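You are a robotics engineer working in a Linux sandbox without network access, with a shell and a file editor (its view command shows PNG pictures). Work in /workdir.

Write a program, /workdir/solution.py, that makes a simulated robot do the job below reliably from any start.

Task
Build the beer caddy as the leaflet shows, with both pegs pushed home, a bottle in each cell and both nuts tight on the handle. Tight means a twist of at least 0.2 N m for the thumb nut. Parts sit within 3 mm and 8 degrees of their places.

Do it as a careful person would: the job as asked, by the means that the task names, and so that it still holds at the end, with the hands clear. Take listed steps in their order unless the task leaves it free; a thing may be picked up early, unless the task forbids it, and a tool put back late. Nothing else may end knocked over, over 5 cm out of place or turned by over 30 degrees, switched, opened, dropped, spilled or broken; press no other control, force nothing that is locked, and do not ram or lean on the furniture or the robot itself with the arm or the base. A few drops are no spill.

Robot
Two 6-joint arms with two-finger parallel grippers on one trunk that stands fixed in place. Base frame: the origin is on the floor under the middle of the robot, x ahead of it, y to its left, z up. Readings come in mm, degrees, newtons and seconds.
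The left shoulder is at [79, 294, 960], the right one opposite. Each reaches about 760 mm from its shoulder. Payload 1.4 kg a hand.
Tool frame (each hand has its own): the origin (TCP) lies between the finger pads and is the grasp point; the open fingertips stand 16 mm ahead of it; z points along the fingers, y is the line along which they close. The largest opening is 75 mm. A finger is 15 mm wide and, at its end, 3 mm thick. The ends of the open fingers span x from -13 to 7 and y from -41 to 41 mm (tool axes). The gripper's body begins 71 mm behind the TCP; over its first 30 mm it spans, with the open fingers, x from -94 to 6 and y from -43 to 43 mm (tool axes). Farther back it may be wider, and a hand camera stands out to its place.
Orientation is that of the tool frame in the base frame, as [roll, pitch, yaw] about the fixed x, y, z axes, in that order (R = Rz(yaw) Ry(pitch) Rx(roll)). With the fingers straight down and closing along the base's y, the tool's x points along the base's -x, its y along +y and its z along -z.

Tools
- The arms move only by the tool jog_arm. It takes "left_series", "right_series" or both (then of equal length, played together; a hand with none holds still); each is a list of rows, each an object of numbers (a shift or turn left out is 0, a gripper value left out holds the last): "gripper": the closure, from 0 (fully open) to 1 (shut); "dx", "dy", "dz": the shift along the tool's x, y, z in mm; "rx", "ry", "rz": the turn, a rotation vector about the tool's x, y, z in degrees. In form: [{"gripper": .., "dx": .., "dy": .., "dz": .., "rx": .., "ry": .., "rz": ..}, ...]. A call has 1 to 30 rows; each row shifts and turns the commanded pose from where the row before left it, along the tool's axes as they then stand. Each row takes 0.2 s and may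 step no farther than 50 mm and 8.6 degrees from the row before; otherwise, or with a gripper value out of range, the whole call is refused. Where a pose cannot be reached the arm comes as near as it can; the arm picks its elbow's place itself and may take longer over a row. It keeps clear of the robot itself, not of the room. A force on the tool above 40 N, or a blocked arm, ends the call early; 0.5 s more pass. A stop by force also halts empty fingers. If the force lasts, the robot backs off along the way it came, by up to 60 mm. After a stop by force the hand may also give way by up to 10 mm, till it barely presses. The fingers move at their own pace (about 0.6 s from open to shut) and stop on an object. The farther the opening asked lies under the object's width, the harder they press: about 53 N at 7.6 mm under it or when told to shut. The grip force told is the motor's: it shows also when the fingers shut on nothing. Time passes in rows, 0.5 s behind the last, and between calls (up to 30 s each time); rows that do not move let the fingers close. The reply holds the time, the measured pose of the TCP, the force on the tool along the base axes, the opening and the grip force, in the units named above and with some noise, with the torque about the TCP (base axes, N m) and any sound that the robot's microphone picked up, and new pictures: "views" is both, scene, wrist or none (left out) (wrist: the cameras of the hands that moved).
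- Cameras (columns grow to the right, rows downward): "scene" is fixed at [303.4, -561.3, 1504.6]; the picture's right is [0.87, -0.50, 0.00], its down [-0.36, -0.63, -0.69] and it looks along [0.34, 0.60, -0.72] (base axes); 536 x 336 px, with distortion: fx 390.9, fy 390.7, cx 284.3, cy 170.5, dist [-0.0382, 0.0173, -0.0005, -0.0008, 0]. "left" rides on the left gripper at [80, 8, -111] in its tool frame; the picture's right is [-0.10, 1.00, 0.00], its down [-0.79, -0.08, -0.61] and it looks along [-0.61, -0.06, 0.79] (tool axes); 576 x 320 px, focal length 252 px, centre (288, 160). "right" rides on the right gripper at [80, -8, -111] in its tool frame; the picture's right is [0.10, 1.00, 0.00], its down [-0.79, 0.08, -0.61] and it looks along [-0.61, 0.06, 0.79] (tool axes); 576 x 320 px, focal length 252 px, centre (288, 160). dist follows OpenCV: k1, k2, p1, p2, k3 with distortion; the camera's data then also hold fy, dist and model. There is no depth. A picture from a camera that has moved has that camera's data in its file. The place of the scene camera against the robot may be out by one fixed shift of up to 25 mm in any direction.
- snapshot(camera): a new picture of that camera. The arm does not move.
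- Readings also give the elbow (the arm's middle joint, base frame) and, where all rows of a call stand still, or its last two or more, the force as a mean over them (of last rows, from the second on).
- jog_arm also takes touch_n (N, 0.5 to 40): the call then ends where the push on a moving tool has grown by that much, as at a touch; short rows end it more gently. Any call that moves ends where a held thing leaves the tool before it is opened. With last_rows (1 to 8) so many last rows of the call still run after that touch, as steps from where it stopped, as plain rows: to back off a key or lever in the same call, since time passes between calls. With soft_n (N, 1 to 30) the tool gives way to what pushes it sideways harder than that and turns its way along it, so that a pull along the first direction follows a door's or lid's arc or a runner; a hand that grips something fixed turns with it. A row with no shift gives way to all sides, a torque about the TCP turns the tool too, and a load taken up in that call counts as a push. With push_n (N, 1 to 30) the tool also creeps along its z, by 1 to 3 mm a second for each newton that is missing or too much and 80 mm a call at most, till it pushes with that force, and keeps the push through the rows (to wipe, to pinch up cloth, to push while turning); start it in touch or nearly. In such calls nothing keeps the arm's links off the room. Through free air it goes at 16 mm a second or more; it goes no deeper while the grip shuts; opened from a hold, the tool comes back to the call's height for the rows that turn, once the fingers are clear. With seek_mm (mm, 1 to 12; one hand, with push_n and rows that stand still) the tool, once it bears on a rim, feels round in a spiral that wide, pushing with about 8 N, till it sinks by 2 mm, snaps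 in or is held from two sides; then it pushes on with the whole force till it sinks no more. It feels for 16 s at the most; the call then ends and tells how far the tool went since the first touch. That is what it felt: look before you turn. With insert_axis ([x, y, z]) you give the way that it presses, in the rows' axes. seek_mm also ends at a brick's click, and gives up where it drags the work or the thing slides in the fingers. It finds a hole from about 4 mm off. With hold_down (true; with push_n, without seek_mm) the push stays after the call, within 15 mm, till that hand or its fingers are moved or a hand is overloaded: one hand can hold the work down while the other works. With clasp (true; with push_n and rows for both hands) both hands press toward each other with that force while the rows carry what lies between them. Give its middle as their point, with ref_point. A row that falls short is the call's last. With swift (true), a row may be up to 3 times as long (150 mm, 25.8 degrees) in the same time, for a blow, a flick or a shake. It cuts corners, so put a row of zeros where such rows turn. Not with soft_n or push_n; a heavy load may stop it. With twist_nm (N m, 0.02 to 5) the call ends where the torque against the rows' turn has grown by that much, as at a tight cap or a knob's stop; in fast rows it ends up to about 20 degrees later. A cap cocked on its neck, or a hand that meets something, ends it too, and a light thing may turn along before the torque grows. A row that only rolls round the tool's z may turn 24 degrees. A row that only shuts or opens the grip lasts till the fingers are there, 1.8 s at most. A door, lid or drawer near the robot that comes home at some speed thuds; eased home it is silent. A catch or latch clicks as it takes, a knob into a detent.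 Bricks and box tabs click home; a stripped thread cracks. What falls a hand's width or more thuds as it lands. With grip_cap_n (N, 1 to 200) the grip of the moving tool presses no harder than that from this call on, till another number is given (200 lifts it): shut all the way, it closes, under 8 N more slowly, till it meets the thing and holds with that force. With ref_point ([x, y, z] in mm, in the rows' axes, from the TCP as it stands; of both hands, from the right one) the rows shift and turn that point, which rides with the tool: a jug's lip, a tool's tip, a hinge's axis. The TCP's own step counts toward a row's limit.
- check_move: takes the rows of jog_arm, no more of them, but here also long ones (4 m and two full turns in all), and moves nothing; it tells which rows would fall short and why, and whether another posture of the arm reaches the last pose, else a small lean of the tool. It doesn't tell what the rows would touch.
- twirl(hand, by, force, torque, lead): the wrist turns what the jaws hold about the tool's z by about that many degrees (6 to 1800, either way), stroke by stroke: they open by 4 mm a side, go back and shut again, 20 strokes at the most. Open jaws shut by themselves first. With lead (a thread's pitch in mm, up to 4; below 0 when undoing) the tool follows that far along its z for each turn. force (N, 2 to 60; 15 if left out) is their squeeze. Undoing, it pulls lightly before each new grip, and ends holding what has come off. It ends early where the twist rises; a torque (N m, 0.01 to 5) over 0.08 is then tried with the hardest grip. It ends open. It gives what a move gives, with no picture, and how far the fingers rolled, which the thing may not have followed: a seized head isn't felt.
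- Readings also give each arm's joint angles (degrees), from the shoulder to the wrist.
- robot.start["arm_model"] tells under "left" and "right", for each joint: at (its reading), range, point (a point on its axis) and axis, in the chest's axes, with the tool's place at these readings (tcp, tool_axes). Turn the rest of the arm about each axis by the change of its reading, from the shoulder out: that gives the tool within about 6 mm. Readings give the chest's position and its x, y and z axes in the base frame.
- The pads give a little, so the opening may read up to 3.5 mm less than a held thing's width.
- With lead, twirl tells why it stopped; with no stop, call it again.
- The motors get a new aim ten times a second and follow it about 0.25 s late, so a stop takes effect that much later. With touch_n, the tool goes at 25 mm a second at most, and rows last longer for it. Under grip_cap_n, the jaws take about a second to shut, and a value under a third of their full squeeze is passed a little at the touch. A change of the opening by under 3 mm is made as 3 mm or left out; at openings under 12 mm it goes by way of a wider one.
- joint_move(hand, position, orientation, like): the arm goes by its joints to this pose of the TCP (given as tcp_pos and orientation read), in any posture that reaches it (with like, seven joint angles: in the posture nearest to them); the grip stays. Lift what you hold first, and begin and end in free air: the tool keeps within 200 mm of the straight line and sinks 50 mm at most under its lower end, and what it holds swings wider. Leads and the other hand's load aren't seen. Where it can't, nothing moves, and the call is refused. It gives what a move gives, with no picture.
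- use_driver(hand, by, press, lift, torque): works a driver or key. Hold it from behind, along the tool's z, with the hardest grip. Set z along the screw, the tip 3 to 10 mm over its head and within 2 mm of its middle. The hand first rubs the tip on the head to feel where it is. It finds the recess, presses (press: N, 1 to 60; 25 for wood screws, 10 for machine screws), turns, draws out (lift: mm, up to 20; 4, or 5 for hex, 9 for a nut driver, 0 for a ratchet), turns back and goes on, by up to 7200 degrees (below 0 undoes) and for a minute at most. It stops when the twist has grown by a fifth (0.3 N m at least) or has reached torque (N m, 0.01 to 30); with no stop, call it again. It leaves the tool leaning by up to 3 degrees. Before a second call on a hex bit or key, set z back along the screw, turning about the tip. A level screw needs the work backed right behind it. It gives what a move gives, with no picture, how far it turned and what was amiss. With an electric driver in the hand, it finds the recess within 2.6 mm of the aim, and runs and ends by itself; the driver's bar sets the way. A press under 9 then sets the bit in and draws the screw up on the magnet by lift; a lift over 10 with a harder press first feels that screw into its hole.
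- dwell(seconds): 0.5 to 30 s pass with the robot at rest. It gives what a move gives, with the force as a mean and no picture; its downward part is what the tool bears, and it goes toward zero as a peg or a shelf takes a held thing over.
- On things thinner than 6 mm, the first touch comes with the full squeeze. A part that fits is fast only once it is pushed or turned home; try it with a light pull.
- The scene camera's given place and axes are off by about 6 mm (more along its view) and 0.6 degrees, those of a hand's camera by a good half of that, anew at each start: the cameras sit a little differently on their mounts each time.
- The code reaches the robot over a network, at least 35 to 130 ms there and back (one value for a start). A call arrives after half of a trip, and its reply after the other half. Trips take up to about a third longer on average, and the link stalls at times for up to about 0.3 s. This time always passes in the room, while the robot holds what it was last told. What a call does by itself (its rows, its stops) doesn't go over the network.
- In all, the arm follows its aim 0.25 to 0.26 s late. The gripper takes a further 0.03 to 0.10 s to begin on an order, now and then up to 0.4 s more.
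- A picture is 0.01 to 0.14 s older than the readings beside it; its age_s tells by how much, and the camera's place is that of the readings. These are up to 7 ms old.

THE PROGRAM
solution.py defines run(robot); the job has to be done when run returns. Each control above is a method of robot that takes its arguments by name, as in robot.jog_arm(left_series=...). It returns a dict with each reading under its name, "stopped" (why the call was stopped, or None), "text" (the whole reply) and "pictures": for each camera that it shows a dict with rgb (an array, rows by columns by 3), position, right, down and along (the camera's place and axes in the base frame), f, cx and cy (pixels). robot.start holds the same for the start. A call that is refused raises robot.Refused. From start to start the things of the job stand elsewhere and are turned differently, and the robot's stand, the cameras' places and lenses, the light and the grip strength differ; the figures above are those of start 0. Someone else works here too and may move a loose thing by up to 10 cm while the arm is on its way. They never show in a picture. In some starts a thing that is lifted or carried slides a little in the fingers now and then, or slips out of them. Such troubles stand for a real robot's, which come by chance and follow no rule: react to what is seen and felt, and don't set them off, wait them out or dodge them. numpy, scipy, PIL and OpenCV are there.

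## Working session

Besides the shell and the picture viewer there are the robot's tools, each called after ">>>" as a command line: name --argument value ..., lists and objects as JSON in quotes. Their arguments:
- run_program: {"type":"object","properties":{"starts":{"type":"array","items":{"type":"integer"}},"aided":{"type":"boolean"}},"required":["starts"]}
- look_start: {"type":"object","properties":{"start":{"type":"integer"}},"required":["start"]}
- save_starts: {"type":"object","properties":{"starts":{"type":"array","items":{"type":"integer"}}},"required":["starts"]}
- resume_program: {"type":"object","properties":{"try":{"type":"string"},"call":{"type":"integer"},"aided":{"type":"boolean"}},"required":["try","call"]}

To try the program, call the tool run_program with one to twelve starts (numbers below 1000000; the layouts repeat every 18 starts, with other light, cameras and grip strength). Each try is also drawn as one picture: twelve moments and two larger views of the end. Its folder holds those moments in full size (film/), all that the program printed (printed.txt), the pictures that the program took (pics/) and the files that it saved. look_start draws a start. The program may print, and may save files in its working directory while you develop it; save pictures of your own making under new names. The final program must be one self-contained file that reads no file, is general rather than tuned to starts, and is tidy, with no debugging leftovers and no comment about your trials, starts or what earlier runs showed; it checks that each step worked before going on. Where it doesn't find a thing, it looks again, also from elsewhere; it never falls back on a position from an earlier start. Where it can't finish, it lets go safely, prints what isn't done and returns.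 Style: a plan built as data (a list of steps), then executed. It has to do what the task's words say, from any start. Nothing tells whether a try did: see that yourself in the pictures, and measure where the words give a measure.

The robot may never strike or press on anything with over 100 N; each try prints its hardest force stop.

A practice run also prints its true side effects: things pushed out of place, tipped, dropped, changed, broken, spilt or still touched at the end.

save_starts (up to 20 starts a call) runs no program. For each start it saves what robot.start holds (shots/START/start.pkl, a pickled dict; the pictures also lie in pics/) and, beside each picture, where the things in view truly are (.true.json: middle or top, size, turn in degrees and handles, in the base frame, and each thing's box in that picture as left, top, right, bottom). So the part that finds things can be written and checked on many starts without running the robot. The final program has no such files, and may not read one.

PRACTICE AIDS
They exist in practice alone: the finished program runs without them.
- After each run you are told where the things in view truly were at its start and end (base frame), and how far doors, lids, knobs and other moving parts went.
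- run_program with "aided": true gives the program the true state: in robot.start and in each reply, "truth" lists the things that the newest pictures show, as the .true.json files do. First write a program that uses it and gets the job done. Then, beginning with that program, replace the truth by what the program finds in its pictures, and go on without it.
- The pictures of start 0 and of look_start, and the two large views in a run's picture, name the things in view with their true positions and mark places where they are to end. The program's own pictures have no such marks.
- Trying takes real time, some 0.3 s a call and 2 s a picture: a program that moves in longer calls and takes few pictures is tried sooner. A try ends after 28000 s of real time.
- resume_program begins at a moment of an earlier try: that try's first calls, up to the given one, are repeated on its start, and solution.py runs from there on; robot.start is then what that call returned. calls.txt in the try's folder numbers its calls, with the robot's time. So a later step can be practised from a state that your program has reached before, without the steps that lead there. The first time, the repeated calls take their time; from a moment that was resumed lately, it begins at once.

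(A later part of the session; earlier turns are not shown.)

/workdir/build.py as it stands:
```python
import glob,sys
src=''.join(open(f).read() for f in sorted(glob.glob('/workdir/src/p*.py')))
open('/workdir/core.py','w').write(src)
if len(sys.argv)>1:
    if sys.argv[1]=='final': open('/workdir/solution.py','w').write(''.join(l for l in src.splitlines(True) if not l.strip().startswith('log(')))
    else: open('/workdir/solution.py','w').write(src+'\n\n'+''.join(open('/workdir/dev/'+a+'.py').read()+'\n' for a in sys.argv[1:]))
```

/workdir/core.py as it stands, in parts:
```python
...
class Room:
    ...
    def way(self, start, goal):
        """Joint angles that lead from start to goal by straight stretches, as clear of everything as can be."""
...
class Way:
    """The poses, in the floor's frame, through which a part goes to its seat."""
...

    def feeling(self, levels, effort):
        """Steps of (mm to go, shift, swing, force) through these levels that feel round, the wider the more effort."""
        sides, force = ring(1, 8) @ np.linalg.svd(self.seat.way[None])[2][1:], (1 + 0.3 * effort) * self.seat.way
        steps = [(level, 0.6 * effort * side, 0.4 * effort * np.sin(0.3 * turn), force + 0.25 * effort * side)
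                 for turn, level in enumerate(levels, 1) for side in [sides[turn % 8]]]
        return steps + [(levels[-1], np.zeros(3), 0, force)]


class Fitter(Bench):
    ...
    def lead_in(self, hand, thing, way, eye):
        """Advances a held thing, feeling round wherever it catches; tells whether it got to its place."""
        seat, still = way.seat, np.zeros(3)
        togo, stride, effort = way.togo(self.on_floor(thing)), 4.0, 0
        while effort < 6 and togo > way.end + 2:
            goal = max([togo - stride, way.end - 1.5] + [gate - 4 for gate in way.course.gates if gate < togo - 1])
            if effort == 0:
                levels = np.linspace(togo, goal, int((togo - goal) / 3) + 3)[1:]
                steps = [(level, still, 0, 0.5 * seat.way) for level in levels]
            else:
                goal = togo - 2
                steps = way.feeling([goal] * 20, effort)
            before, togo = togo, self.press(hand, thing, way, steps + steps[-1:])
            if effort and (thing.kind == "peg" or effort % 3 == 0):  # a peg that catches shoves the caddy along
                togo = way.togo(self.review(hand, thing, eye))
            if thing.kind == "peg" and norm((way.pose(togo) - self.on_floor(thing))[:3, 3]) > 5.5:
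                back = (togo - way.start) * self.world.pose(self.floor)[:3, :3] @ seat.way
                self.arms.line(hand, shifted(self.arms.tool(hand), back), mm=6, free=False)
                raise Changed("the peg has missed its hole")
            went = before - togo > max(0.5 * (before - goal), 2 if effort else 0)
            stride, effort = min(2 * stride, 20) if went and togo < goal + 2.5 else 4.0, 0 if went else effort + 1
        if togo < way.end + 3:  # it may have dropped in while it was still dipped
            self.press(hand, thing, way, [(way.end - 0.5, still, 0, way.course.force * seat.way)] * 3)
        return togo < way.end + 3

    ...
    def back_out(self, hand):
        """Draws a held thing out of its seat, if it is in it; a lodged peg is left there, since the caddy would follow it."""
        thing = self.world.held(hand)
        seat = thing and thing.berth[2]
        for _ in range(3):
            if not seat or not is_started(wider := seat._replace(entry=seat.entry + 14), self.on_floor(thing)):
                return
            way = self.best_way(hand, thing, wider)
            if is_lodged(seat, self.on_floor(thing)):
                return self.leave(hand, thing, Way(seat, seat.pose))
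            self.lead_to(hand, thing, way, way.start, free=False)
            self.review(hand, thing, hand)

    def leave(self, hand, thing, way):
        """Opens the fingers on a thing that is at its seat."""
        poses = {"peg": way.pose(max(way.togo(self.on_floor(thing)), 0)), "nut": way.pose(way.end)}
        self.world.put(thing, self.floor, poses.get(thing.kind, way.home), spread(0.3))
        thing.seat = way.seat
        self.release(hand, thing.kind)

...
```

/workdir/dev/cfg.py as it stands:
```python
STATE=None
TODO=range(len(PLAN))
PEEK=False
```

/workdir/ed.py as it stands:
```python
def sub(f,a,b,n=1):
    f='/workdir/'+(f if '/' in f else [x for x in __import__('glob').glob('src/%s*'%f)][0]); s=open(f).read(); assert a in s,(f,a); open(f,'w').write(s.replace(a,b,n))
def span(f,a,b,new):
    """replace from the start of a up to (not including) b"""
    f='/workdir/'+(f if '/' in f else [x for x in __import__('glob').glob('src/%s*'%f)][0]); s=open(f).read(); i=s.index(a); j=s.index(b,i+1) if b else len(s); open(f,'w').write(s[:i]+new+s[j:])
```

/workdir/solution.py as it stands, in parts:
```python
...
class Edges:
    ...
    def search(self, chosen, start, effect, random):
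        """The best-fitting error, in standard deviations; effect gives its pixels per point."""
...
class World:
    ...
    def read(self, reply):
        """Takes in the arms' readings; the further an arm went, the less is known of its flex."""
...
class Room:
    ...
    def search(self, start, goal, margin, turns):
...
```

```bash
cd /workdir && cat src/p2_shapes.py | sed -n 1,230p
```

```text
# ---------------------------------------------------------------- shapes of the things

# Materials, with how warm (log red/blue) and how green (log green/red) each one looks.
GREY, PALE, BROWN, GREEN, BRASS, STEEL, GLASS, HOLE, ROBOT, UNKNOWN = range(10)
HUES = np.array([[0, 0], [0.7, -0.2], [1.0, -0.5], [-0.3, 0.6], [1.4, -0.3],
                 [0, 0], [0.2, -0.1], [0.7, -0.2], [0, 0], [0, 0]], float)

Solid = namedtuple("Solid", "corners normals offsets material")


def solid(corners, material):
    corners = np.asarray(corners, float)
    planes = ConvexHull(corners).equations
    planes = planes[np.unique(np.round(planes, 3) + 0.0, axis=0, return_index=True)[1]]
    return Solid(corners, planes[:, :3], -planes[:, 3], material)


def lift(outline, axis, level):
    """Points in space for an outline that is drawn across the given axis."""
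    return np.insert(np.asarray(outline, float), axis, level, axis=1)


def ring(radius, count=12, centre=(0, 0)):
    angles = np.arange(count) * 2 * np.pi / count
    return np.array(centre) + radius * np.c_[np.cos(angles), np.sin(angles)]


def rectangle(a0, a1, b0, b1):
    return [(a0, b0), (a1, b0), (a1, b1), (a0, b1)]


class Shape:
    """A thing as convex solids, with the straight edges and round outlines a camera may see."""

    def __init__(self, spacing=5.0):
        self.spacing = spacing
        self.solids, self.lines, self.rounds = [], [], []

    def outline(self, points):
        self.lines += list(zip(points, np.roll(points, -1, axis=0)))

    def prism(self, outline, axis, low, high, material, edges=True):
        bottom, top = lift(outline, axis, low), lift(outline, axis, high)
        self.solids.append(solid(np.vstack([bottom, top]), material))
        if edges:
            self.outline(bottom)
            self.outline(top)
            self.lines += list(zip(bottom, top))
        return self

    def box(self, x, y, z, material, edges=True):
        return self.prism(rectangle(*x, *y), 2, *z, material, edges)

    def hole(self, outline, axis, level):
        """The dark mouth of a hole or slot in a face."""
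        self.prism(outline, axis, level - 0.03, level + 0.03, HOLE, edges=False)
        self.outline(lift(outline, axis, level))
        return self

    def turned(self, profile, axis, material, rims=()):
        """A round piece from (level, radius) pairs; rims are the indices of its sharp circles."""
        for (z0, r0), (z1, r1) in zip(profile, profile[1:]):
            ends = [lift(ring(r0), axis, z0), lift(ring(r1), axis, z1)]
            self.solids.append(solid(np.vstack(ends), material))
            self.rounds.append((axis, z0, r0, z1, r1))
        for level, radius in (profile[i] for i in rims):
            self.outline(lift(ring(radius * 1.005, 20), axis, level))
        return self

    def inside(self, points):
        hit = np.zeros(points.shape[:-1], bool)
        for piece in self.solids:
            hit |= (points @ piece.normals.T <= piece.offsets).all(-1)
        return hit

    def finish(self):
        """Spreads points along the edges, leaving out seams between the solids."""
        self.corners = np.vstack([piece.corners for piece in self.solids])
        points, tangents, labels = [np.zeros((0, 3))], [np.zeros((0, 3))], [np.zeros(0, int)]
        for label, (a, b) in enumerate(self.lines):
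            count = max(1, round(norm(b - a) / self.spacing))
            points.append(a + np.outer((np.arange(count) + 0.5) / count, b - a))
            tangents.append(np.tile(unit(b - a), (count, 1)))
            labels.append(np.full(count, label))
        points, tangents, labels = np.vstack(points), np.vstack(tangents), np.concatenate(labels)
        across = unit(np.cross(tangents, [0.31, 0.53, 0.79]))
        around = ring(0.4, 16) @ np.stack([across, np.cross(tangents, across)], axis=1)
        filled = self.inside(points[:, None] + around).sum(1)
        mouths = np.zeros(len(points), bool)
        for piece in self.solids:
            if piece.material == HOLE:
                mouths |= (points @ piece.normals.T <= piece.offsets + 0.1).all(1)
        keep = mouths | ((filled != 8) & (filled < 15))
        self.points, self.tangents, self.labels = points[keep], tangents[keep], labels[keep]
        return self

    def edge_points(self, eye):
        """Edge points, their directions and their edges' numbers, as seen from a point."""
        points, tangents, labels = [self.points], [self.tangents], [self.labels]
        for number, (axis, z0, r0, z1, r1) in enumerate(self.rounds):
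            seen, slope = np.delete(eye, axis), (r1 - r0) / (z1 - z0)
            cosine = (r0 + slope * (eye[axis] - z0)) / max(norm(seen), 1e-6)
            if abs(cosine) >= 1:
                continue
            count = max(1, round((z1 - z0) / self.spacing))
            for way in (0, 1):
                angle = np.arctan2(seen[1], seen[0]) + (2 * way - 1) * np.arccos(cosine)
                out = np.array([[np.cos(angle), np.sin(angle)]])
                a, b = lift(r0 * out, axis, z0)[0], lift(r1 * out, axis, z1)[0]
                points.append(a + np.outer((np.arange(count) + 0.5) / count, b - a))
                tangents.append(np.tile(unit(b - a), (count, 1)))
                labels.append(np.full(count, len(self.lines) + 2 * number + way))
        return np.vstack(points), np.vstack(tangents), np.concatenate(labels)


def span(size, middle=0.0):
    return middle - size / 2, middle + size / 2


def floor_shape():
    shape = Shape().box(span(184), span(160), (0, 24), PALE)
    for end in (-1, 1):
        shape.hole(rectangle(*span(12.8, 66 * end), *span(80.8)), 2, 24)
        shape.hole(ring(4.25, 12, (0, 14)), 0, 92 * end)
    return shape.hole(rectangle(*span(6.8), *span(120.4)), 2, 24)


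def board_shape():
    shape = Shape().box(span(12), span(80), (0, 20), PALE).box((-6, 1), span(156), (20, 104), PALE)
    for across in ((-78, -69.2), (-60, 60), (69.2, 78)):
        shape.box((1, 6), across, (20, 104), PALE)
    shape.prism([(-52, 104), (52, 104), (15, 205), (-15, 205)], 0, -6, 6, PALE)
    return shape.turned([(205, 3), (237, 3)], 2, STEEL)


def divider_shape(whole, cut):
    shape = Shape().box(span(119), span(6), whole, BROWN)
    return shape.box((-59.5, -3.5), span(6), cut, BROWN).box((3.5, 59.5), span(6), cut, BROWN)


def handle_shape():
    shape = Shape().box(span(168), span(26), (0, 16), BROWN)
    return shape.hole(ring(3.7, 12, (-66, 0)), 2, 16).hole(ring(3.7, 12, (66, 0)), 2, 16)


def bottle_shape():
    shape = Shape().turned([(0, 27), (40, 27)], 2, GLASS, [1]).turned([(40, 27), (80, 27)], 2, UNKNOWN, [1])
    shape.turned([(80, 27), (100, 27), (120, 19.3), (140, 11.7), (158, 11.7)], 2, GLASS)
    return shape.turned([(158, 15), (168, 15)], 2, BRASS, [0, 1])


FINGER_TIP = np.array([(5.5, .1, 15.7), (5.5, 2.9, 15.7), (-5.4, .1, 15.7), (-5.4, 2, 15.7), (-17.3, .1, 2.6)])


def finger_shape(way):
    """A finger, with its pad in the plane y = 0; way tells on which side of it the finger lies."""
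    shape, mirror = Shape(4), np.array([1, way, 1])
    tip = FINGER_TIP * mirror
    knee = np.array([(6.1, 7.4, -11.7), (6.1, 1.6, -11.7), (-29.1, .6, -11.7), (-29.1, 5, -11.7)]) * mirror
    root = np.array([(7.4, 22.7, -52), (7.4, 4, -52), (-46.4, 1.8, -31), (-71, 4, -52), (-71, 20, -52)]) * mirror
    shape.solids += [solid(np.vstack([tip, knee]), ROBOT), solid(np.vstack([knee, root]), ROBOT)]
    shape.lines += [(tip[1], knee[0]), (knee[0], root[0]), (tip[0], tip[1]), (tip[0], tip[2]),
                    (tip[2], tip[4]), (tip[4], knee[2]), (knee[2], root[2])]
    return shape.box((-92, 7.5), sorted((4 * way, 24 * way)), (-70, -52), ROBOT, edges=False)


def hand_shape(side):
    shape = Shape().box((-94, 7), span(90), (-101, -70), ROBOT, edges=False)
    shape.box((-20, 7), sorted((0, 45 * side)), (-76, -62), ROBOT, edges=False)
    return shape.box((-74, -14), span(60), (-195, -101), ROBOT, edges=False)


def camera_shape(side):
    shape = Shape().box((74, 104), span(30, 8 * side), (-136, -106), ROBOT, edges=False)
    return shape.box((-14, 74), span(14, 4 * side), (-128, -112), ROBOT, edges=False)


SHAPES = {name: shape.finish() for name, shape in {
    "floor": floor_shape(),
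    "end board": board_shape(),
    "peg": Shape(3).box((-30, -8), span(18), span(18), BROWN).turned(
        [(-8, 3.9), (26, 3.9), (30, 2.4)], 0, BROWN, [2]),
    "slat": Shape().box(span(129), span(8), (0, 72), GREEN),
    "notched divider": divider_shape((0, 40), (40, 72)),
    "forked divider": divider_shape((32, 64), (0, 32)),
    "bottle": bottle_shape(),
    "handle": handle_shape(),
    "nut": Shape(3).turned([(0, 7.8), (4, 7.8)], 2, BRASS, [0]).turned(
        [(4, 12.5), (14, 12.5)], 2, BRASS, [0, 1]).hole(ring(3.4), 2, 14),
    "upturned nut": Shape(3).turned([(0, 12.5), (10, 12.5)], 2, BRASS, [0, 1]).turned(
        [(10, 7.8), (14, 7.8)], 2, BRASS, [0, 1]).hole(ring(3.4), 2, 14),
    "nut on its rim": Shape(3).turned([(-5, 12.5), (5, 12.5)], 0, BRASS, [0, 1]).turned(
        [(5, 7.8), (9, 7.8)], 0, BRASS, [0, 1]),
    "handle on its side": Shape().box(span(168), span(16), (0, 26), BROWN),
    "board rack": Shape().box(span(104), span(100), (0, 23.6), PALE),
    "slat rack": Shape().box(span(124), span(146), (0, 13.8), PALE),
    "divider stand": Shape().box(span(133.5), span(27.5), (0, 13.8), PALE),
    "turning space": Shape().prism(ring(135, 16), 2, 0, 100, PALE, edges=False),
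    "finger +": finger_shape(1), "finger -": finger_shape(-1),
    "left hand": hand_shape(1), "right hand": hand_shape(-1),
    "left camera": camera_shape(1), "right camera": camera_shape(-1),
    "link": Shape().box(span(310), span(70), span(70), ROBOT, edges=False),
    "wrist": Shape().prism(ring(31, 12, (37, 0)), 2, -30, 90, ROBOT, edges=False).prism(
        [(-67, -20), (-37, -30), (37, 30), (37, 90), (3, 90), (-67, 20)], 1, -32, 32, ROBOT, edges=False),
}.items()}

# Other ways in which a part may lie after a fall, the tilt from which it topples on, and how it lies then.
Lie = namedtuple("Lie", "part tilt then")
LIES = {"upturned nut": Lie("nut", rot("y", 76), "nut on its rim"),
        "nut on its rim": Lie("nut", rot("y", 76), "nut"),
        "handle on its side": Lie("handle", rot("x", 48), "handle")}


def part_of(kind):
    return LIES[kind].part if kind in LIES else kind


def resting(kind, pose):
    """This pose, at the height at which a thing of that kind touches the bench."""
    return raised(pose, BENCH_Z - apply(pose, SHAPES[kind].corners)[:, 2].min())


def gripper_bodies(hand, opening):
    return [(SHAPES["finger +"], frame((0, opening / 2, 0))), (SHAPES["finger -"], frame((0, -opening / 2, 0))),
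            (SHAPES[hand + " hand"], frame()), (SHAPES[hand + " camera"], frame())]
```

```bash
cd /workdir && for r in runs/051_start*; do echo "## $r"; awk '/step 9 True/{f=1} /step 10 /{f=0} f' $r/log.txt | grep -E "lead_in|press" | tr -s ' ' | sed -e 's/turn.*F/F/' -e 's/rows [0-9]* //' | cut -c1-90 | head -14; done
```

```text
## runs/051_start55
 lead_in [1 1 1] right togo 66.3 off [-0.3 -0.4 -0. ] turn [ 0.1 0.1 -0.2] sd [0.37 0.44 0
 press 544 goal 62.3 f 0.5 -> togo 61.1 off [-0.1 0.1 0. ] F [0.5 0. 0.8]
 press 545 goal 53.1 f 0.5 -> togo 53.2 off [ 0.4 -0.4 0. ] F [-0.6 0.5 0.8]
 press 546 goal 37.2 f 0.5 -> togo 37.4 off [-0.6 1. 0. ] F [-0.2 0.4 0.2]
 press 547 goal 28.0 f 0.5 -> togo 27.8 off [ 1. -0.7 0. ] F [-0.4 0.1 0.7]
 press 548 goal 21.5 f 0.5 -> togo 22.3 off [-0.5 0.9 0. ] F [ 0.1 -0.5 0.8]
 press 549 goal 22.5 f 0.5 -> togo 22.4 off [ 1.4 -0.8 0. ] F [0.3 0.3 0.4]
## runs/051_start57
 lead_in [1 1 1] right togo 66.3 off [-0.3 0.7 -0. ] turn [-0.1 0.1 -0.1] sd [0.31 0.45 0.
 press 429 goal 62.3 f 0.5 -> togo 60.6 off [0.8 0.1 0. ] F [0.3 0.2 0.1]
 press 430 goal 52.6 f 0.5 -> togo 51.6 off [ 0.1 0.9 -0. ] F [ 0. -0.1 0.1]
 press 431 goal 35.6 f 0.5 -> togo 34.2 off [ 0.7 -0. 0. ] F [1. 0.2 0.6]
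 press 432 goal 28.0 f 0.5 -> togo 30.4 off [-0.5 1. 0. ] F [0.6 0.2 5. ]
 press 433 goal 21.5 f 0.5 -> togo 30.0 off [-1. 0.1 0. ] F [ 1.9 -1. 8.9]
 press 434 goal 28.0 f 1.3 -> togo 31.0 off [-0.2 -1.1 0. ] F [ 1.2 -1.4 3. ]
 press 435 goal 29.0 f 1.6 -> togo 31.0 off [-0.7 1. 0. ] F [ 0.9 -0.8 1.7]
 press 436 goal 29.0 f 1.9 -> togo 23.0 off [ 1.1 -0.7 0. ] F [ 1.5 -1.6 0. ]
 press 438 goal 22.5 f 0.5 -> togo 22.6 off [ 0.5 -1.5 0. ] F [ 0.9 -1.1 -0.2]
## runs/051_start58
 lead_in [1 1 1] right togo 65.8 off [-0.5 -0.6 -0. ] turn [-0. 0.1 0.2] sd [0.42 0.54 0.3
 press 401 goal 61.8 f 0.5 -> togo 61.4 off [-0.1 0.7 0. ] F [ 0.2 -0.3 1.2]
 press 402 goal 53.4 f 0.5 -> togo 52.5 off [ 0.7 -0.3 0. ] F [-1.1 1.5 -0.4]
 press 403 goal 36.5 f 0.5 -> togo 35.0 off [-0.1 0.6 0. ] F [0.3 0.5 0.2]
 press 404 goal 28.0 f 0.5 -> togo 32.0 off [-1.4 0.1 0. ] F [0.7 0.2 4.9]
 press 405 goal 30.0 f 1.3 -> togo 32.6 off [-0.7 -1. 0. ] F [1.4 0. 1. ]
 press 406 goal 30.6 f 1.6 -> togo 32.6 off [-1.4 -0. 0. ] F [ 1.8 -1. 2.5]
 press 407 goal 30.6 f 1.9 -> togo 32.7 off [-2. -0.3 0. ] F [ 2. -0.6 2.2]
 press 409 goal 30.6 f 2.2 -> togo 32.5 off [-1. 1.2 0. ] F [ 0.8 -0.2 1.9]
 press 410 goal 30.5 f 2.5 -> togo 32.3 off [-1.3 -2.9 0. ] F [-0.1 1.1 3.1]
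 lead_in [1 1 1] right togo 65.6 off [ 0.3 -0.3 -0. ] turn [ 0. -0.1 0.2] sd [0.41 0.5 0.3
 press 425 goal 61.6 f 0.5 -> togo 60.4 off [-0.4 0.4 0. ] F [-0.5 -0.2 -0.2]
 press 426 goal 52.4 f 0.5 -> togo 52.6 off [-0.3 -0.5 0. ] F [ 0.2 0.9 -0.2]
 press 427 goal 36.6 f 0.5 -> togo 36.8 off [-1. 0.3 0. ] F [0.1 0. 0.9]
## runs/051_start59
 lead_in [1 1 1] right togo 65.1 off [ 0.1 -0.5 0. ] turn [ 0.1 -0. 0.2] sd [0.38 0.6 0.38
 press 550 goal 61.1 f 0.5 -> togo 59.2 off [ 0.3 0.2 -0. ] F [-0.9 0.4 -0.9]
 press 551 goal 51.2 f 0.5 -> togo 53.1 off [-0.7 -1.5 0. ] F [-0.2 0.4 0.6]
 press 552 goal 37.1 f 0.5 -> togo 36.8 off [-1.5 0.6 0. ] F [ 0.3 0. -0.5]
 press 553 goal 28.0 f 0.5 -> togo 31.1 off [-0.6 -1. 0. ] F [-0.1 0.4 4.8]
 press 554 goal 27.1 f 0.5 -> togo 31.1 off [-0.8 -0.6 0. ] F [0.4 1.4 5.7]
 press 555 goal 29.1 f 1.3 -> togo 31.7 off [-0.8 -1.2 0. ] F [ 1.6 -0.7 1.2]
 press 556 goal 29.7 f 1.6 -> togo 31.8 off [-1.4 0.3 0. ] F [1.6 0.4 0.9]
 press 557 goal 29.8 f 1.9 -> togo 26.5 off [ 0.6 -0.8 0. ] F [ 1. -1. 0.1]
 press 559 goal 22.5 f 0.5 -> togo 23.3 off [-0.5 -1.4 0. ] F [ 1.7 -1.2 -0.3]
## runs/051_start61
 lead_in [ 1 1 -1] right togo 66.1 off [-0.1 -0.2 0. ] turn [-0. 0.1 0.1] sd [0.68 0.49 0.
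 press 459 goal 62.1 f 0.5 -> togo 61.6 off [-0.8 0.6 0. ] F [ 0. 0.4 -0.2]
 press 460 goal 53.6 f 0.5 -> togo 53.4 off [ 0.4 -0.5 -0. ] F [ 0.8 -0.7 1. ]
 press 461 goal 37.4 f 0.5 -> togo 36.7 off [-0.4 1.8 0. ] F [0.3 0.6 0. ]
 press 462 goal 28.0 f 0.5 -> togo 31.2 off [ 0. -1. 0.] F [-0.1 -1.3 4.8]
 press 463 goal 27.2 f 0.5 -> togo 24.7 off [1. 2.7 0. ] F [-1.4 0.7 0.6]
 press 464 goal 22.5 f 0.5 -> togo 23.0 off [-0.4 -1.1 0. ] F [-0.3 -0.4 0.5]
## runs/051_start62
 lead_in [1 1 1] right togo 65.7 off [-0.1 -1.5 -0. ] turn [-0.1 0. 0. ] sd [0.38 0.72 0.4
 press 444 goal 61.7 f 0.5 -> togo 60.7 off [0. 0.3 0. ] F [ 2.5 -0.9 0.5]
 press 445 goal 52.7 f 0.5 -> togo 51.8 off [ 0.4 -0.6 -0. ] F [ 0.8 -0.9 0. ]
 press 446 goal 35.8 f 0.5 -> togo 34.9 off [-0.2 0.2 0. ] F [ 1.1 -0.4 -0.2]
 press 447 goal 28.0 f 0.5 -> togo 30.2 off [ 0.6 -0.5 0. ] F [ 2.5 -1.1 6. ]
 press 448 goal 21.5 f 0.5 -> togo 29.9 off [0.2 0.3 0. ] F [ 1.6 -0.5 8.3]
 press 449 goal 27.9 f 1.3 -> togo 30.6 off [ 0.7 -1.7 0. ] F [ 0.1 -0.8 1.8]
 press 450 goal 28.6 f 1.6 -> togo 30.8 off [-0.1 0.2 0. ] F [ 1.1 -0.4 0.9]
 press 451 goal 28.8 f 1.9 -> togo 30.5 off [ 0.2 -0.3 0. ] F [-0.1 -0.6 2.2]
 press 453 goal 21.5 f 0.5 -> togo 27.7 off [-0.9 -1. 0. ] F [-0.6 0.3 3.9]
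 press 454 goal 25.7 f 1.3 -> togo 28.5 off [-0.9 -2.7 0. ] F [ 0.6 -0.9 0.3]
 press 455 goal 26.5 f 1.6 -> togo 28.5 off [-1.5 -0.5 0. ] F [ 0.7 -1.2 2. ]
 press 456 goal 26.5 f 1.9 -> togo 21.3 off [-0.3 -1.2 0. ] F [ 3.3 -1.4 -0.8]
 press 458 goal 22.5 f 0.5 -> togo 23.1 off [-1.1 -0.3 0. ] F [-1.3 1.9 0.5]
## runs/051_start65
 lead_in [1 1 1] right togo 65.7 off [-1.2 0.2 0. ] turn [ 0.1 0.1 -0.1] sd [0.33 0.64 0.3
 press 433 goal 61.7 f 0.5 -> togo 62.1 off [-0.2 -2.3 0. ] F [ 0.4 -0.5 4.9]
 press 434 goal 54.1 f 0.5 -> togo 61.6 off [-1.5 -0.7 -0. ] F [ 2.3 -0.7 6.6]
 press 435 goal 59.6 f 1.3 -> togo 62.5 off [-0.6 -2.7 0. ] F [ 1.7 -0.6 1.7]
 press 436 goal 60.5 f 1.6 -> togo 62.5 off [-1.3 -0.6 -0. ] F [ 2.2 -1. 1.9]
 press 437 goal 60.5 f 1.9 -> togo 57.8 off [ 1. -2.5 -0. ] F [ 1.4 -1.3 -0.2]
 press 439 goal 48.7 f 0.5 -> togo 49.2 off [-0.9 -3.3 0. ] F [0.9 0.1 1.7]
 press 440 goal 33.2 f 0.5 -> togo 43.7 off [-1. -2.3 -0. ] F [ 1.2 -1.2 7.9]
 press 441 goal 41.7 f 1.3 -> togo 44.4 off [-0.4 -5. -0. ] F [ 2.8 -1.5 0.3]
 press 442 goal 42.4 f 1.6 -> togo 43.7 off [-0.8 -3. 0. ] F [ 1.1 -0.9 0.4]
 press 443 goal 41.7 f 1.9 -> togo 42.9 off [-0.7 -3.3 -0. ] F [ 1.8 -0.9 1.6]
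 press 445 goal 42.3 f 2.2 -> togo 43.2 off [-1.3 -3.4 -0. ] F [ 1.4 -1. 1.6]
 press 446 goal 41.2 f 2.5 -> togo 41.7 off [-1.1 -3.3 0. ] F [ 0.5 -0.4 2.2]
 lead_in [1 1 1] right togo 65.7 off [ 0.2 -1.4 0. ] turn [-0.3 0. 0.1] sd [0.68 0.28 0.5 
## runs/051_start66
 lead_in [1 1 1] right togo 66.4 off [-1.1 -0.8 0. ] turn [-0.2 0.2 0.1] sd [0.35 0.45 0.3
 press 482 goal 62.4 f 0.5 -> togo 63.2 off [-0.4 -1.5 -0. ] F [0.1 0. 2.5]
 press 483 goal 55.2 f 0.5 -> togo 62.6 off [-1.5 -0.9 0. ] F [ 1.5 -0.3 7.6]
 press 484 goal 60.6 f 1.3 -> togo 63.8 off [-1.3 -0.9 0. ] F [ 2.6 -0.6 2.5]
 press 485 goal 61.8 f 1.6 -> togo 63.0 off [-0.8 -1.7 0. ] F [-0.2 0.3 0.9]
 press 486 goal 61.0 f 1.9 -> togo 59.1 off [-1.6 -2. -0. ] F [ 1.4 -0.3 1.3]
 press 488 goal 51.4 f 0.5 -> togo 51.1 off [-1.2 -2.9 0. ] F [0.6 0.1 1.1]
 press 489 goal 35.1 f 0.5 -> togo 46.2 off [-2.4 -2.1 0. ] F [-0.3 0.1 5.8]
 press 490 goal 44.2 f 1.3 -> togo 46.2 off [-1.9 -2.4 0. ] F [ 1.3 -0.3 0.1]
 press 491 goal 44.2 f 1.6 -> togo 45.2 off [-1.7 -2.5 0. ] F [ 2.8 -0.5 1.7]
 press 492 goal 43.2 f 1.9 -> togo 44.6 off [-1.9 -2.8 0. ] F [ 0.9 -0.2 3.3]
 press 494 goal 41.9 f 2.2 -> togo 42.5 off [-1.3 -2.5 -0. ] F [1.5 0.1 0.8]
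 press 495 goal 40.5 f 2.5 -> togo 41.2 off [-0.7 -3.1 0. ] F [-1. 0.4 1.6]
 lead_in [1 1 1] right togo 69.6 off [ 0. -0. 0.] turn [ 0.1 0. -1.4] sd [0.55 0.24 0.18 0
## runs/051_start67
 lead_in [1 1 1] right togo 65.9 off [ 0.1 -1.8 -0. ] turn [-0.1 0.1 0.5] sd [0.45 0.8 0.5
 press 409 goal 61.9 f 0.5 -> togo 62.1 off [0.3 1. 0. ] F [ 0.2 -0.5 0.4]
 press 410 goal 54.1 f 0.5 -> togo 54.3 off [ 1.6 -0.5 -0. ] F [-2.2 1. 0.2]
 press 411 goal 38.3 f 0.5 -> togo 39.0 off [-0. 1. 0.] F [ 0.6 -0.2 0.4]
 press 412 goal 28.0 f 0.5 -> togo 29.4 off [ 0. -0.8 0. ] F [0.8 0.1 2. ]
 press 413 goal 21.5 f 0.5 -> togo 22.1 off [0.4 1. 0. ] F [-0.6 -0.4 2. ]
 press 414 goal 22.5 f 0.5 -> togo 23.0 off [ 0.8 -1.1 0. ] F [-0.2 0.5 0.1]
## runs/051_start68
 lead_in [ 1 1 -1] right togo 65.3 off [-0.9 0.6 0. ] turn [0. 0. 0.] sd [0.53 0.54 0.58 0
 press 446 goal 61.3 f 0.5 -> togo 59.6 off [ 0.6 -0.9 0. ] F [ 0. -0.5 0.3]
 press 447 goal 51.6 f 0.5 -> togo 52.1 off [-0.4 1.2 -0. ] F [0.7 0.5 0.5]
 press 448 goal 36.1 f 0.5 -> togo 36.0 off [ 0.8 -0.2 0. ] F [-0.3 -0.6 -0.2]
 press 449 goal 28.0 f 0.5 -> togo 30.5 off [-0.4 1.1 0. ] F [ 1.2 -0.5 4.3]
 press 450 goal 26.5 f 0.5 -> togo 30.2 off [ 0.5 -0.5 0. ] F [-1.1 0.6 3.1]
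 press 451 goal 28.2 f 1.3 -> togo 31.2 off [-0.1 -1.4 0. ] F [ 1. -1.3 0.8]
 press 452 goal 29.2 f 1.6 -> togo 31.6 off [-0.4 0. 0. ] F [ 1.7 -0.9 1.5]
 press 453 goal 29.6 f 1.9 -> togo 31.4 off [-0.7 0.9 0. ] F [ 0.6 -1. 1. ]
 press 455 goal 30.9 f 2.2 -> togo 25.6 off [ 1.1 -0.2 0. ] F [ 1.8 -1.4 -1.3]
 press 456 goal 21.5 f 0.5 -> togo 22.0 off [ 0.3 -1.2 0. ] F [ 0.5 -0.6 1.3]
 press 457 goal 22.5 f 0.5 -> togo 22.9 off [-0. 0.5 0. ] F [ 0.6 -0.4 -0.2]
## runs/051_start78
 lead_in [1 1 1] right togo 65.5 off [ 0.6 0.4 -0. ] turn [ 0. -0.3 0.2] sd [0.39 0.61 0.3
 press 498 goal 61.5 f 0.5 -> togo 61.2 off [ 0.1 -0.4 -0. ] F [ 1.9 -2. -0.1]
 press 499 goal 53.2 f 0.5 -> togo 52.3 off [-0.5 0.4 -0. ] F [ 0.1 -0.4 0.3]
 press 500 goal 36.3 f 0.5 -> togo 33.2 off [ 0.5 -1.6 0. ] F [ 0.2 -0.2 0.8]
 press 501 goal 28.0 f 0.5 -> togo 30.8 off [-1.3 0.8 0. ] F [ 0.6 -0.6 4.6]
 press 502 goal 28.8 f 1.3 -> togo 31.5 off [-0.3 -1.5 0. ] F [ 0.9 -0.6 0.8]
 press 503 goal 29.5 f 1.6 -> togo 31.7 off [0.2 1.2 0. ] F [ 2.2 -0.7 2. ]
 press 504 goal 29.7 f 1.9 -> togo 31.8 off [0.6 1.4 0. ] F [ 1.8 -0.7 1.6]
 press 506 goal 29.7 f 2.2 -> togo 31.6 off [-0.3 1.3 0. ] F [ 2.2 -1.2 2.1]
 press 507 goal 29.6 f 2.5 -> togo 23.9 off [1.5 0.4 0. ] F [ 0.4 -0.1 -1.2]
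 press 508 goal 22.5 f 0.5 -> togo 23.4 off [-0.4 -1.7 0. ] F [ 0.4 -1.7 -0.4]
## runs/051_start81
 lead_in [1 1 1] right togo 66.3 off [ 0.5 0.1 -0. ] turn [-0.1 -0.1 -0.2] sd [0.39 0.6 0.
 press 455 goal 62.3 f 0.5 -> togo 62.3 off [-0.4 0.3 0. ] F [-0.7 0.2 -0.4]
 press 456 goal 54.3 f 0.5 -> togo 54.5 off [-0.5 -1.5 0. ] F [ 0.2 -0.5 0.5]
 press 457 goal 38.5 f 0.5 -> togo 38.6 off [-0.6 1.5 0. ] F [ 0.3 -0.7 1. ]
 press 458 goal 28.0 f 0.5 -> togo 30.5 off [ 0. -1.2 0. ] F [ 1. -0.4 4.5]
 press 459 goal 21.5 f 0.5 -> togo 30.1 off [-0.5 0.1 0. ] F [0.9 0.4 6.5]
 press 460 goal 28.1 f 1.3 -> togo 31.9 off [-0.5 -1.7 0. ] F [ 0.1 -0.4 -0.3]
 press 461 goal 29.9 f 1.6 -> togo 26.0 off [1. 0.7 0. ] F [ 1.6 -1.7 0.1]
 press 462 goal 21.5 f 0.5 -> togo 21.8 off [ 1.4 -1.5 0. ] F [-0.5 0.9 1.3]
 press 463 goal 22.5 f 0.5 -> togo 22.8 off [0.2 0.4 0. ] F [ 0.1 -0.7 -0.6]
```

```bash
cd /workdir && cp -r src src_051 && cat > e90.py <<'EOF'
from ed import *
sub('pa','''    def feeling(self, levels, effort):''','''    def straighten(self):
        """Takes the dip out of the way."""
        self.angles[:2] = np.zeros((2, len(self.levels)))

    def feeling(self, levels, effort):''')
sub('pa','''0 if went else effort + 1
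''','''0 if went else effort + 1
            if effort and thing.kind == "forked divider" and togo > way.course.gates[-1] + 4:
                way.straighten()  # a dipped prong that finds the notch would wedge in it
''')
sub('pa','''                return self.leave(hand, thing, Way(seat, seat.pose))
''','''                return self.leave(hand, thing, Way(seat, seat.pose))
            if thing.kind == "forked divider":  # dipped, it would take the notched one along
                way.straighten()
''')
EOF
python e90.py && cat res.sh && ls runs/051_start66/s0456.pkl && ./res.sh runs/051_start66/s0456.pkl "range(10,11)"
```

```text
#!/bin/bash
# res.sh state.pkl|- "[todo]" [peek] [driver]
S="\"/workdir/$1\""; [ "$1" = - ] && S=None
printf 'STATE=%s\nTODO=%s\nPEEK=%s\n' "$S" "$2" "${3:-False}" > dev/cfg.py; python build.py log cfg ${4:-e2}
runs/051_start66/s0456.pkl
```

>>> resume_program --try "051_start66" --call 456

```text
start 66: the program ran to its end; ended at 903 s after 37 calls; force stops 0; side effects: none; picture: runs/052_start66/film.png
truly, at the start (base frame, mm): caddy floor middle [576.0, 173.0, 752.0], turned 92.0 degrees; end board middle [545.0, 422.0, 862.0], turned -90.0 degrees; locking peg middle [455.0, 37.0, 749.0], turned -77.0 degrees; side slat middle [310.0, 370.0, 780.0], turned -90.0 degrees; end board middle [545.0, 358.0, 862.0], turned 90.0 degrees; locking peg middle [368.0, -100.0, 749.0], turned -121.0 degrees; side slat middle [362.0, 370.0, 780.0], turned -90.0 degrees; notched divider middle [365.0, -155.0, 780.0], turned 0.0 degrees; forked divider middle [414.0, 370.0, 776.0], turned -90.0 degrees; handle bar middle [296.0, 200.0, 748.0], turned -114.0 degrees; stubby bottle middle [406.0, 175.0, 824.0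], turned 148.0 degrees; stubby bottle middle [560.0, -175.0, 824.0], turned 98.0 degrees; stubby bottle middle [384.0, -205.0, 824.0], turned 106.0 degrees; stubby bottle middle [537.0, -47.0, 824.0], turned -121.0 degrees; thumb nut middle [316.0, 2.0, 747.0], turned 7.0 degrees; thumb nut middle [406.0, 85.0, 747.0], turned 21.0 degrees
truly, at the end (base frame, mm): caddy floor middle [403.0, 80.0, 752.0], turned 117.0 degrees; end board middle [374.0, 139.0, 862.0], turned -63.0 degrees; side slat middle [461.0, 109.0, 800.0], turned 117.0 degrees; end board middle [433.0, 21.0, 863.0], turned 117.0 degrees; locking peg middle [441.0, 4.0, 754.0], turned -159.0 degrees; side slat middle [345.0, 51.0, 800.0], turned 117.0 degrees; notched divider middle [403.0, 80.0, 792.0], turned 26.0 degrees; forked divider middle [403.0, 81.0, 796.0], turned 117.0 degrees; handle bar middle [296.0, 200.0, 748.0], turned -114.0 degrees; stubby bottle middle [445.0, 510.0, 824.0], turned -168.0 degrees; stubby bottle middle [649.0, 305.0, 824.0], turned 144.0 degrees; stubby bottle middle [613.0, 147.0, 824.0], turned 149.0 degrees; stubby bottle middle [645.0, -122.0, 824.0], turned -123.0 degrees; thumb nut middle [316.0, 2.0, 747.0], turned 7.0 degrees; thumb nut middle [316.0, -72.0, 747.0], turned -4.0 degrees; red hose middle [440.0, -346.0, 744.0]
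real 69 cpu 4
```

```bash
cd /workdir && grep -E "lead_in|press|sits|TROUBLE|state" runs/052_start66/log.txt | tr -s ' ' | cut -c1-150
```

```text
 sits notched divider [ 0.98 2.26 0.81 27.13] [ 0.31 -0.19 -1.74] [ 0.29 0.52 179.96]
 lead_in [1 1 1] right togo 66.0 off [-0.3 -0.8 0. ] turn [-0.1 0.2 0.1] sd [0.34 0.45 0.3 0.17 0.2 0.21]
 press 482 rows 4 goal 62.0 f 0.5 -> togo 61.0 off [-0.2 0.1 -0. ] turn [ 0.2 -0.3 0. ] F [-0.4 0.9 0.5]
 press 483 rows 5 goal 53.0 f 0.5 -> togo 53.6 off [-0.5 -1.4 -0. ] turn [-0. -0. -0.2] F [-0.2 0. 0.5]
 press 484 rows 8 goal 37.6 f 0.5 -> togo 37.9 off [-0.8 0.3 0. ] turn [ 0.1 -0.2 0.2] F [ 0.2 0. -0.3]
 press 485 rows 6 goal 28.0 f 0.5 -> togo 26.8 off [ 0.6 -1. 0. ] turn [ 0.2 -0.2 -0.1] F [-0.8 0.2 0.4]
 press 486 rows 4 goal 21.5 f 0.5 -> togo 21.7 off [-0.3 0.4 0. ] turn [ 0. -0.1 0.1] F [ 0.8 -0.5 0.6]
 press 487 rows 3 goal 22.5 f 0.5 -> togo 22.0 off [ 0.8 -1.3 0. ] turn [ 0. 0.1 -0.1] F [ 0.9 -0.6 0.9]
 sits forked divider [ 0.56 26.18 0.94 25.2 ] [-0.08 -0.19 -0.1 ] [ 0.22 -0.59 -179.69]
== state 493 t=902.5 step 10 True
== state 493 t=902.5 end
```

```bash
cd /workdir && cat dev/e2.py && cat dev/cfg.py && grep -n "def \|^class" dev/log.py | head -40
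```

```text
def run(robot):
    t=time.time()
    if STATE:
        b,n=_load(STATE,None); b.arms.robot=Proxy(robot,n); b.world.read(robot.start); b.arms.reply=robot.start
    else: b=Builder(Proxy(robot))
    try:
        for i in TODO:
            if isinstance(i,str): exec(i); continue
            if not b.carry_out(PLAN[i],seats_from(i)): print('GAVE UP at',i); break
        if i==len(PLAN)-1 or not STATE: b.clear_hands()
    except Exception as e: log(traceback.format_exc()); print('CRASH',repr(e))
    finish(b); print('real %.0f cpu %.0f'%(time.time()-t,time.process_time()))
STATE="/workdir/runs/051_start66/s0456.pkl"
TODO=range(10,11)
PEEK=False
4:def log(*a): print(*a,file=LOGF,flush=True)
5:class Proxy:
6:    def __init__(s,r,n=0): s.r=r; s.n=n; s.start=r.start; s.Refused=r.Refused; s.t=r.start.get('time',0); s.last={}
7:    def __getattr__(s,k):
9:        def g(**kw):
18:def _draw(w,hand,view,s=1.5):
28:def _dump(o,f):
31:        def persistent_id(s,x):
36:def _load(f,robot=None):
38:        def persistent_load(s,p): return SHAPES[p[1]] if p[0]=='S' else robot if p[0]=='R' else globals()[p[1]]
40:def save(b,name=''):
43:def _wrap(cls,name,show):
45:    def g(s,*a,**k):
49:def look(s,hand,watched=(),view=None):
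57:def send(s,aims,opening=None,**o):
63:def follow(s,hand,way,opening=None,free=True):
74:def finish(b):
81:def rel(s,thing,way):
86:def press(s,hand,thing,way,steps):
94:def lead_in(s,hand,thing,way,eye):
98:def watch(s,hand,thing,way,*a,**k):
102:def carry_out(s,step,seats):
104:    def action(b,seats):
111:def recover(s,kind=None,afresh=False):
```

```bash
cd /workdir && cat > dev/inj.py <<'EOF'
_wi=Way.__init__
def _wi2(s,seat,pose,signs=(1,1,1)):
    _wi(s,seat,pose,signs)
    if seat.kind=='forked divider': s.strays[:]=(BIAS,0,0)
Way.__init__=_wi2
EOF
printf 'STATE="/workdir/runs/051_start66/s0456.pkl"\nTODO=range(10,11)\nPEEK=False\nBIAS=-1.7\n' > dev/cfg.py; python build.py log cfg inj e2
```

```text
(no output)
```

>>> resume_program --try "051_start66" --call 456

```text
start 66: the program ran to its end; ended at 993 s after 67 calls; force stops 0; side effects: none; picture: runs/053_start66/film.png
truly, at the start (base frame, mm): caddy floor middle [576.0, 173.0, 752.0], turned 92.0 degrees; end board middle [545.0, 422.0, 862.0], turned -90.0 degrees; locking peg middle [455.0, 37.0, 749.0], turned -77.0 degrees; side slat middle [310.0, 370.0, 780.0], turned -90.0 degrees; end board middle [545.0, 358.0, 862.0], turned 90.0 degrees; locking peg middle [368.0, -100.0, 749.0], turned -121.0 degrees; side slat middle [362.0, 370.0, 780.0], turned -90.0 degrees; notched divider middle [365.0, -155.0, 780.0], turned 0.0 degrees; forked divider middle [414.0, 370.0, 776.0], turned -90.0 degrees; handle bar middle [296.0, 200.0, 748.0], turned -114.0 degrees; stubby bottle middle [406.0, 175.0, 824.0], turned 148.0 degrees; stubby bottle middle [560.0, -175.0, 824.0], turned 98.0 degrees; stubby bottle middle [384.0, -205.0, 824.0], turned 106.0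 degrees; stubby bottle middle [537.0, -47.0, 824.0], turned -121.0 degrees; thumb nut middle [316.0, 2.0, 747.0], turned 7.0 degrees; thumb nut middle [406.0, 85.0, 747.0], turned 21.0 degrees
truly, at the end (base frame, mm): caddy floor middle [403.0, 80.0, 752.0], turned 117.0 degrees; end board middle [374.0, 139.0, 862.0], turned -63.0 degrees; locking peg middle [365.0, 156.0, 754.0], turned 34.0 degrees; side slat middle [461.0, 109.0, 800.0], turned 117.0 degrees; end board middle [433.0, 21.0, 863.0], turned 117.0 degrees; locking peg middle [441.0, 4.0, 754.0], turned -159.0 degrees; side slat middle [345.0, 51.0, 800.0], turned 117.0 degrees; notched divider middle [404.0, 80.0, 792.0], turned 27.0 degrees; forked divider middle [403.0, 80.0, 796.0], turned 116.0 degrees; handle bar middle [296.0, 200.0, 748.0], turned -114.0 degrees; stubby bottle middle [445.0, 510.0, 824.0], turned -168.0 degrees; stubby bottle middle [649.0, 305.0, 824.0], turned 144.0 degrees; stubby bottle middle [613.0, 147.0, 824.0], turned 149.0 degrees; stubby bottle middle [645.0, -122.0, 824.0], turned -123.0 degrees; thumb nut middle [316.0, 2.0, 747.0], turned 7.0 degrees; thumb nut middle [316.0, -72.0, 747.0], turned -4.0 degrees
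real 234 cpu 7
```

```bash
cd /workdir && grep -E "lead_in|press|sits|TROUBLE|state" runs/053_start66/log.txt | tr -s ' ' | cut -c1-150
```

```text
 sits notched divider [ 0.98 2.26 0.81 27.13] [ 0.31 -0.18 -1.78] [ 0.31 0.52 179.96]
 lead_in [1 1 1] right togo 66.4 off [-0.1 -0.3 0. ] turn [0.2 0.1 0.1] sd [0.31 0.38 0.27 0.16 0.19 0.18]
 press 480 rows 4 goal 62.4 f 0.5 -> togo 63.1 off [-0.5 -0. -0. ] turn [ 0.1 0. -0.1] F [ 1.7 -0.3 3.8]
 press 481 rows 5 goal 55.1 f 0.5 -> togo 62.8 off [-0.7 -0.4 -0. ] turn [0.1 0.2 0.2] F [ 1.6 -1.3 7.6]
 press 482 rows 22 goal 60.8 f 1.3 -> togo 63.9 off [-0.8 2.3 0. ] turn [ 0.4 -0. -0.1] F [-0.3 0.1 1.8]
 press 483 rows 22 goal 61.9 f 1.6 -> togo 64.1 off [-1. 1. 0.] turn [ 0.1 0.2 -0.1] F [ 1.1 -0.1 1.5]
 press 484 rows 22 goal 62.1 f 1.9 -> togo 63.9 off [-1. -2.7 0. ] turn [-0.7 0. -0.2] F [ 1.3 -0.3 2.3]
 press 486 rows 22 goal 61.7 f 2.2 -> togo 53.5 off [1.1 0.6 0. ] turn [ 0.7 -0.3 -0. ] F [ 2.7 -0.9 -0.3]
 press 487 rows 5 goal 45.5 f 0.5 -> togo 44.0 off [ 0.7 -0.2 0. ] turn [ 0.1 -0.3 0.2] F [-0.2 -0.1 0.3]
 press 488 rows 8 goal 28.0 f 0.5 -> togo 32.0 off [ 1. -0.6 0. ] turn [ 0.2 -0. -0.2] F [-0.1 -0.7 5.7]
 press 489 rows 4 goal 28.0 f 0.5 -> togo 31.7 off [ 1.2 -0.9 0. ] turn [-0.3 -0.3 -0.2] F [1.2 0.5 3.5]
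 press 490 rows 22 goal 29.7 f 1.3 -> togo 32.4 off [0.8 0.3 0. ] turn [ 0.1 -0.1 -0.2] F [ 2. -0.8 2.8]
 press 491 rows 22 goal 30.4 f 1.6 -> togo 31.7 off [ 0.4 -1.7 0. ] turn [-0.5 -0.1 -0.4] F [2.3 0.1 1.7]
 press 492 rows 22 goal 29.7 f 1.9 -> togo 31.6 off [-0.2 -1.6 0. ] turn [-0.3 -0. -0.3] F [ 1.6 -0.1 1.6]
 press 494 rows 22 goal 29.6 f 2.2 -> togo 31.7 off [-0.1 -0.4 0. ] turn [ 0. 0.1 -0.3] F [1.7 0.1 2.2]
 press 495 rows 22 goal 29.7 f 2.5 -> togo 31.9 off [ 0.4 -1.7 0. ] turn [-0.4 -0.2 -0. ] F [ 2.3 -0.3 3. ]
 lead_in [1 1 1] right togo 65.6 off [0.6 0.1 0. ] turn [ 0.1 -0.2 -0.2] sd [0.34 0.53 0.27 0.17 0.2 0.18]
 press 508 rows 4 goal 61.6 f 0.5 -> togo 61.9 off [ 0.3 -0.8 0. ] turn [-0. -0. 0.2] F [-0.6 0.2 1.1]
 press 509 rows 5 goal 53.9 f 0.5 -> togo 53.3 off [ 0.1 -0.4 0. ] turn [-0.1 -0. 0. ] F [0.6 1. 1. ]
 press 510 rows 8 goal 37.3 f 0.5 -> togo 36.2 off [0.4 0. 0. ] turn [ 0.1 -0.1 0.1] F [-0.7 0.5 -0.2]
 press 511 rows 5 goal 28.0 f 0.5 -> togo 31.9 off [ 1.7 -0. 0. ] turn [ 0. -0.2 -0.1] F [ 0.5 -0.1 4.2]
 press 512 rows 4 goal 27.9 f 0.5 -> togo 32.0 off [1.2 0.8 0. ] turn [ 0.1 -0.2 -0.1] F [0.3 1.4 4.4]
 press 513 rows 22 goal 30.0 f 1.3 -> togo 32.1 off [ 1.3 -0.8 0. ] turn [-0.5 -0.2 -0.2] F [-1.3 0.4 1.4]
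 press 514 rows 22 goal 30.1 f 1.6 -> togo 31.2 off [ 0.1 -0.3 0. ] turn [-0.2 -0. -0.3] F [1.1 1.3 2.2]
 press 515 rows 22 goal 29.2 f 1.9 -> togo 24.7 off [1.1 0.2 0. ] turn [ 0.4 -0.3 -0.3] F [ 2.2 -0.7 -0.4]
 press 517 rows 3 goal 22.5 f 0.5 -> togo 21.8 off [ 1. -0.6 0. ] turn [ 0.2 -0.1 -0.1] F [0. 0.9 1. ]
 sits forked divider [ 0.44 9.79 0.83 25.75] [-0.2 -0.25 -0.29] [ -0.38 -0.58 179.93]
== state 523 t=993.0 step 10 True
== state 523 t=993.0 end
```

```bash
cd /workdir && python build.py final && python -m py_compile solution.py && grep -n "log(" solution.py; (python -m pyflakes solution.py 2>&1 | head); awk 'length>130{print FILENAME": "FNR": "length}' solution.py | head -20; wc solution.py; head -40 solution.py; grep -n -i -E "start [0-9]|trial|earlier run|debug|open\(|pickle|truth" solution.py | head; python - <<'EOF'
import ast,re
src=open('/workdir/solution.py').read(); t=ast.parse(src)
names=[n.name for n in ast.walk(t) if isinstance(n,(ast.FunctionDef,ast.ClassDef))]
names+=[x.id for n in t.body if isinstance(n,ast.Assign) for tt in n.targets for x in ast.walk(tt) if isinstance(x,ast.Name)]
for n in t.body:
    if isinstance(n,(ast.Import,ast.ImportFrom)): names+=[(a.asname or a.name).split('.')[0] for a in n.names]
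print([n for n in set(names) if len(re.findall(r'\b'+n+r'\b',src))<2])
# unused locals
for f in ast.walk(t):
    if isinstance(f,ast.FunctionDef):
        st={x.id for x in ast.walk(f) if isinstance(x,ast.Name) and isinstance(x.ctx,ast.Store)}|{a.arg for a in f.args.args}
        ld={x.id for x in ast.walk(f) if isinstance(x,ast.Name) and isinstance(x.ctx,ast.Load)}
        u=st-ld-{'_','self'}
        if u: print(f.name,u)
EOF
```

```text
564:        logs = np.log(colour + 0.006) / 2.2
917:    logs = np.log(cv2.GaussianBlur(view.rgb.astype(np.float32), (0, 0), 0.8) + 8)
1474:            return np.log(np.diag(np.linalg.inv(known + np.linalg.inv(noise))) @ np.square(weights)) / 2
1482:            return -np.log((weights * nearness) @ self.shown(camera, points) + 1e-3)
python3.13: No module named pyflakes
  2906  18545 151836 solution.py
import contextlib
import functools
import itertools
import re
from collections import namedtuple

import cv2
import numpy as np
from scipy.spatial import ConvexHull
from scipy.spatial.transform import Rotation

HANDS = ("left", "right")
BENCH_Z = 740.0
UP = np.array([0.0, 0.0, 1.0])


class Trouble(Exception):
    """A step did not work out; the message tells what was seen or felt."""


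class Changed(Trouble):
    """The things are not as the plan had them."""


class NoWay(Trouble):
    """An arm can't get to a pose without touching something."""


class Stopped(Trouble):
    """The robot ended a move by itself."""


# ---------------------------------------------------------------- geometry (mm and degrees)

def rot(axis, degrees):
    c, s = np.cos(np.radians(degrees)), np.sin(np.radians(degrees))
    if axis == "x":
        return np.array([[1, 0, 0], [0, c, -s], [0, s, c]])
    if axis == "y":
        return np.array([[c, 0, s], [0, 1, 0], [-s, 0, c]])
['turned_about']
survey {'_seats'}
```

```bash
cd /workdir && grep -n -A6 "def turned_about" src/*.py; grep -l turned_about dev/*.py; python - <<'EOF'
import re
p='/workdir/src/p1_geometry.py'
s=open(p).read()
m=re.search(r'def turned_about\(.*?\n\n\n',s,re.S)
print(repr(m.group(0)) if m else None)
if m: open(p,'w').write(s.replace(m.group(0),''))
EOF
python build.py final && python -m py_compile solution.py && python -c "import solution; print(len(solution.PLAN))"; cp solution.py final_054.py
```

```text
src/p1_geometry.py:94:def turned_about(pose, point, turn):
src/p1_geometry.py-95-    rotation = from_rotvec(turn)
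src/p1_geometry.py-96-    return frame(point + rotation @ (pose[:3, 3] - point), rotation @ pose[:3, :3])
src/p1_geometry.py-97-
src/p1_geometry.py-98-
src/p1_geometry.py-99-def yaw_of(pose):
src/p1_geometry.py-100-    return np.degrees(np.arctan2(pose[1, 0], pose[0, 0]))
'def turned_about(pose, point, turn):\n    rotation = from_rotvec(turn)\n    return frame(point + rotation @ (pose[:3, 3] - point), rotation @ pose[:3, :3])\n\n\n'
25
```

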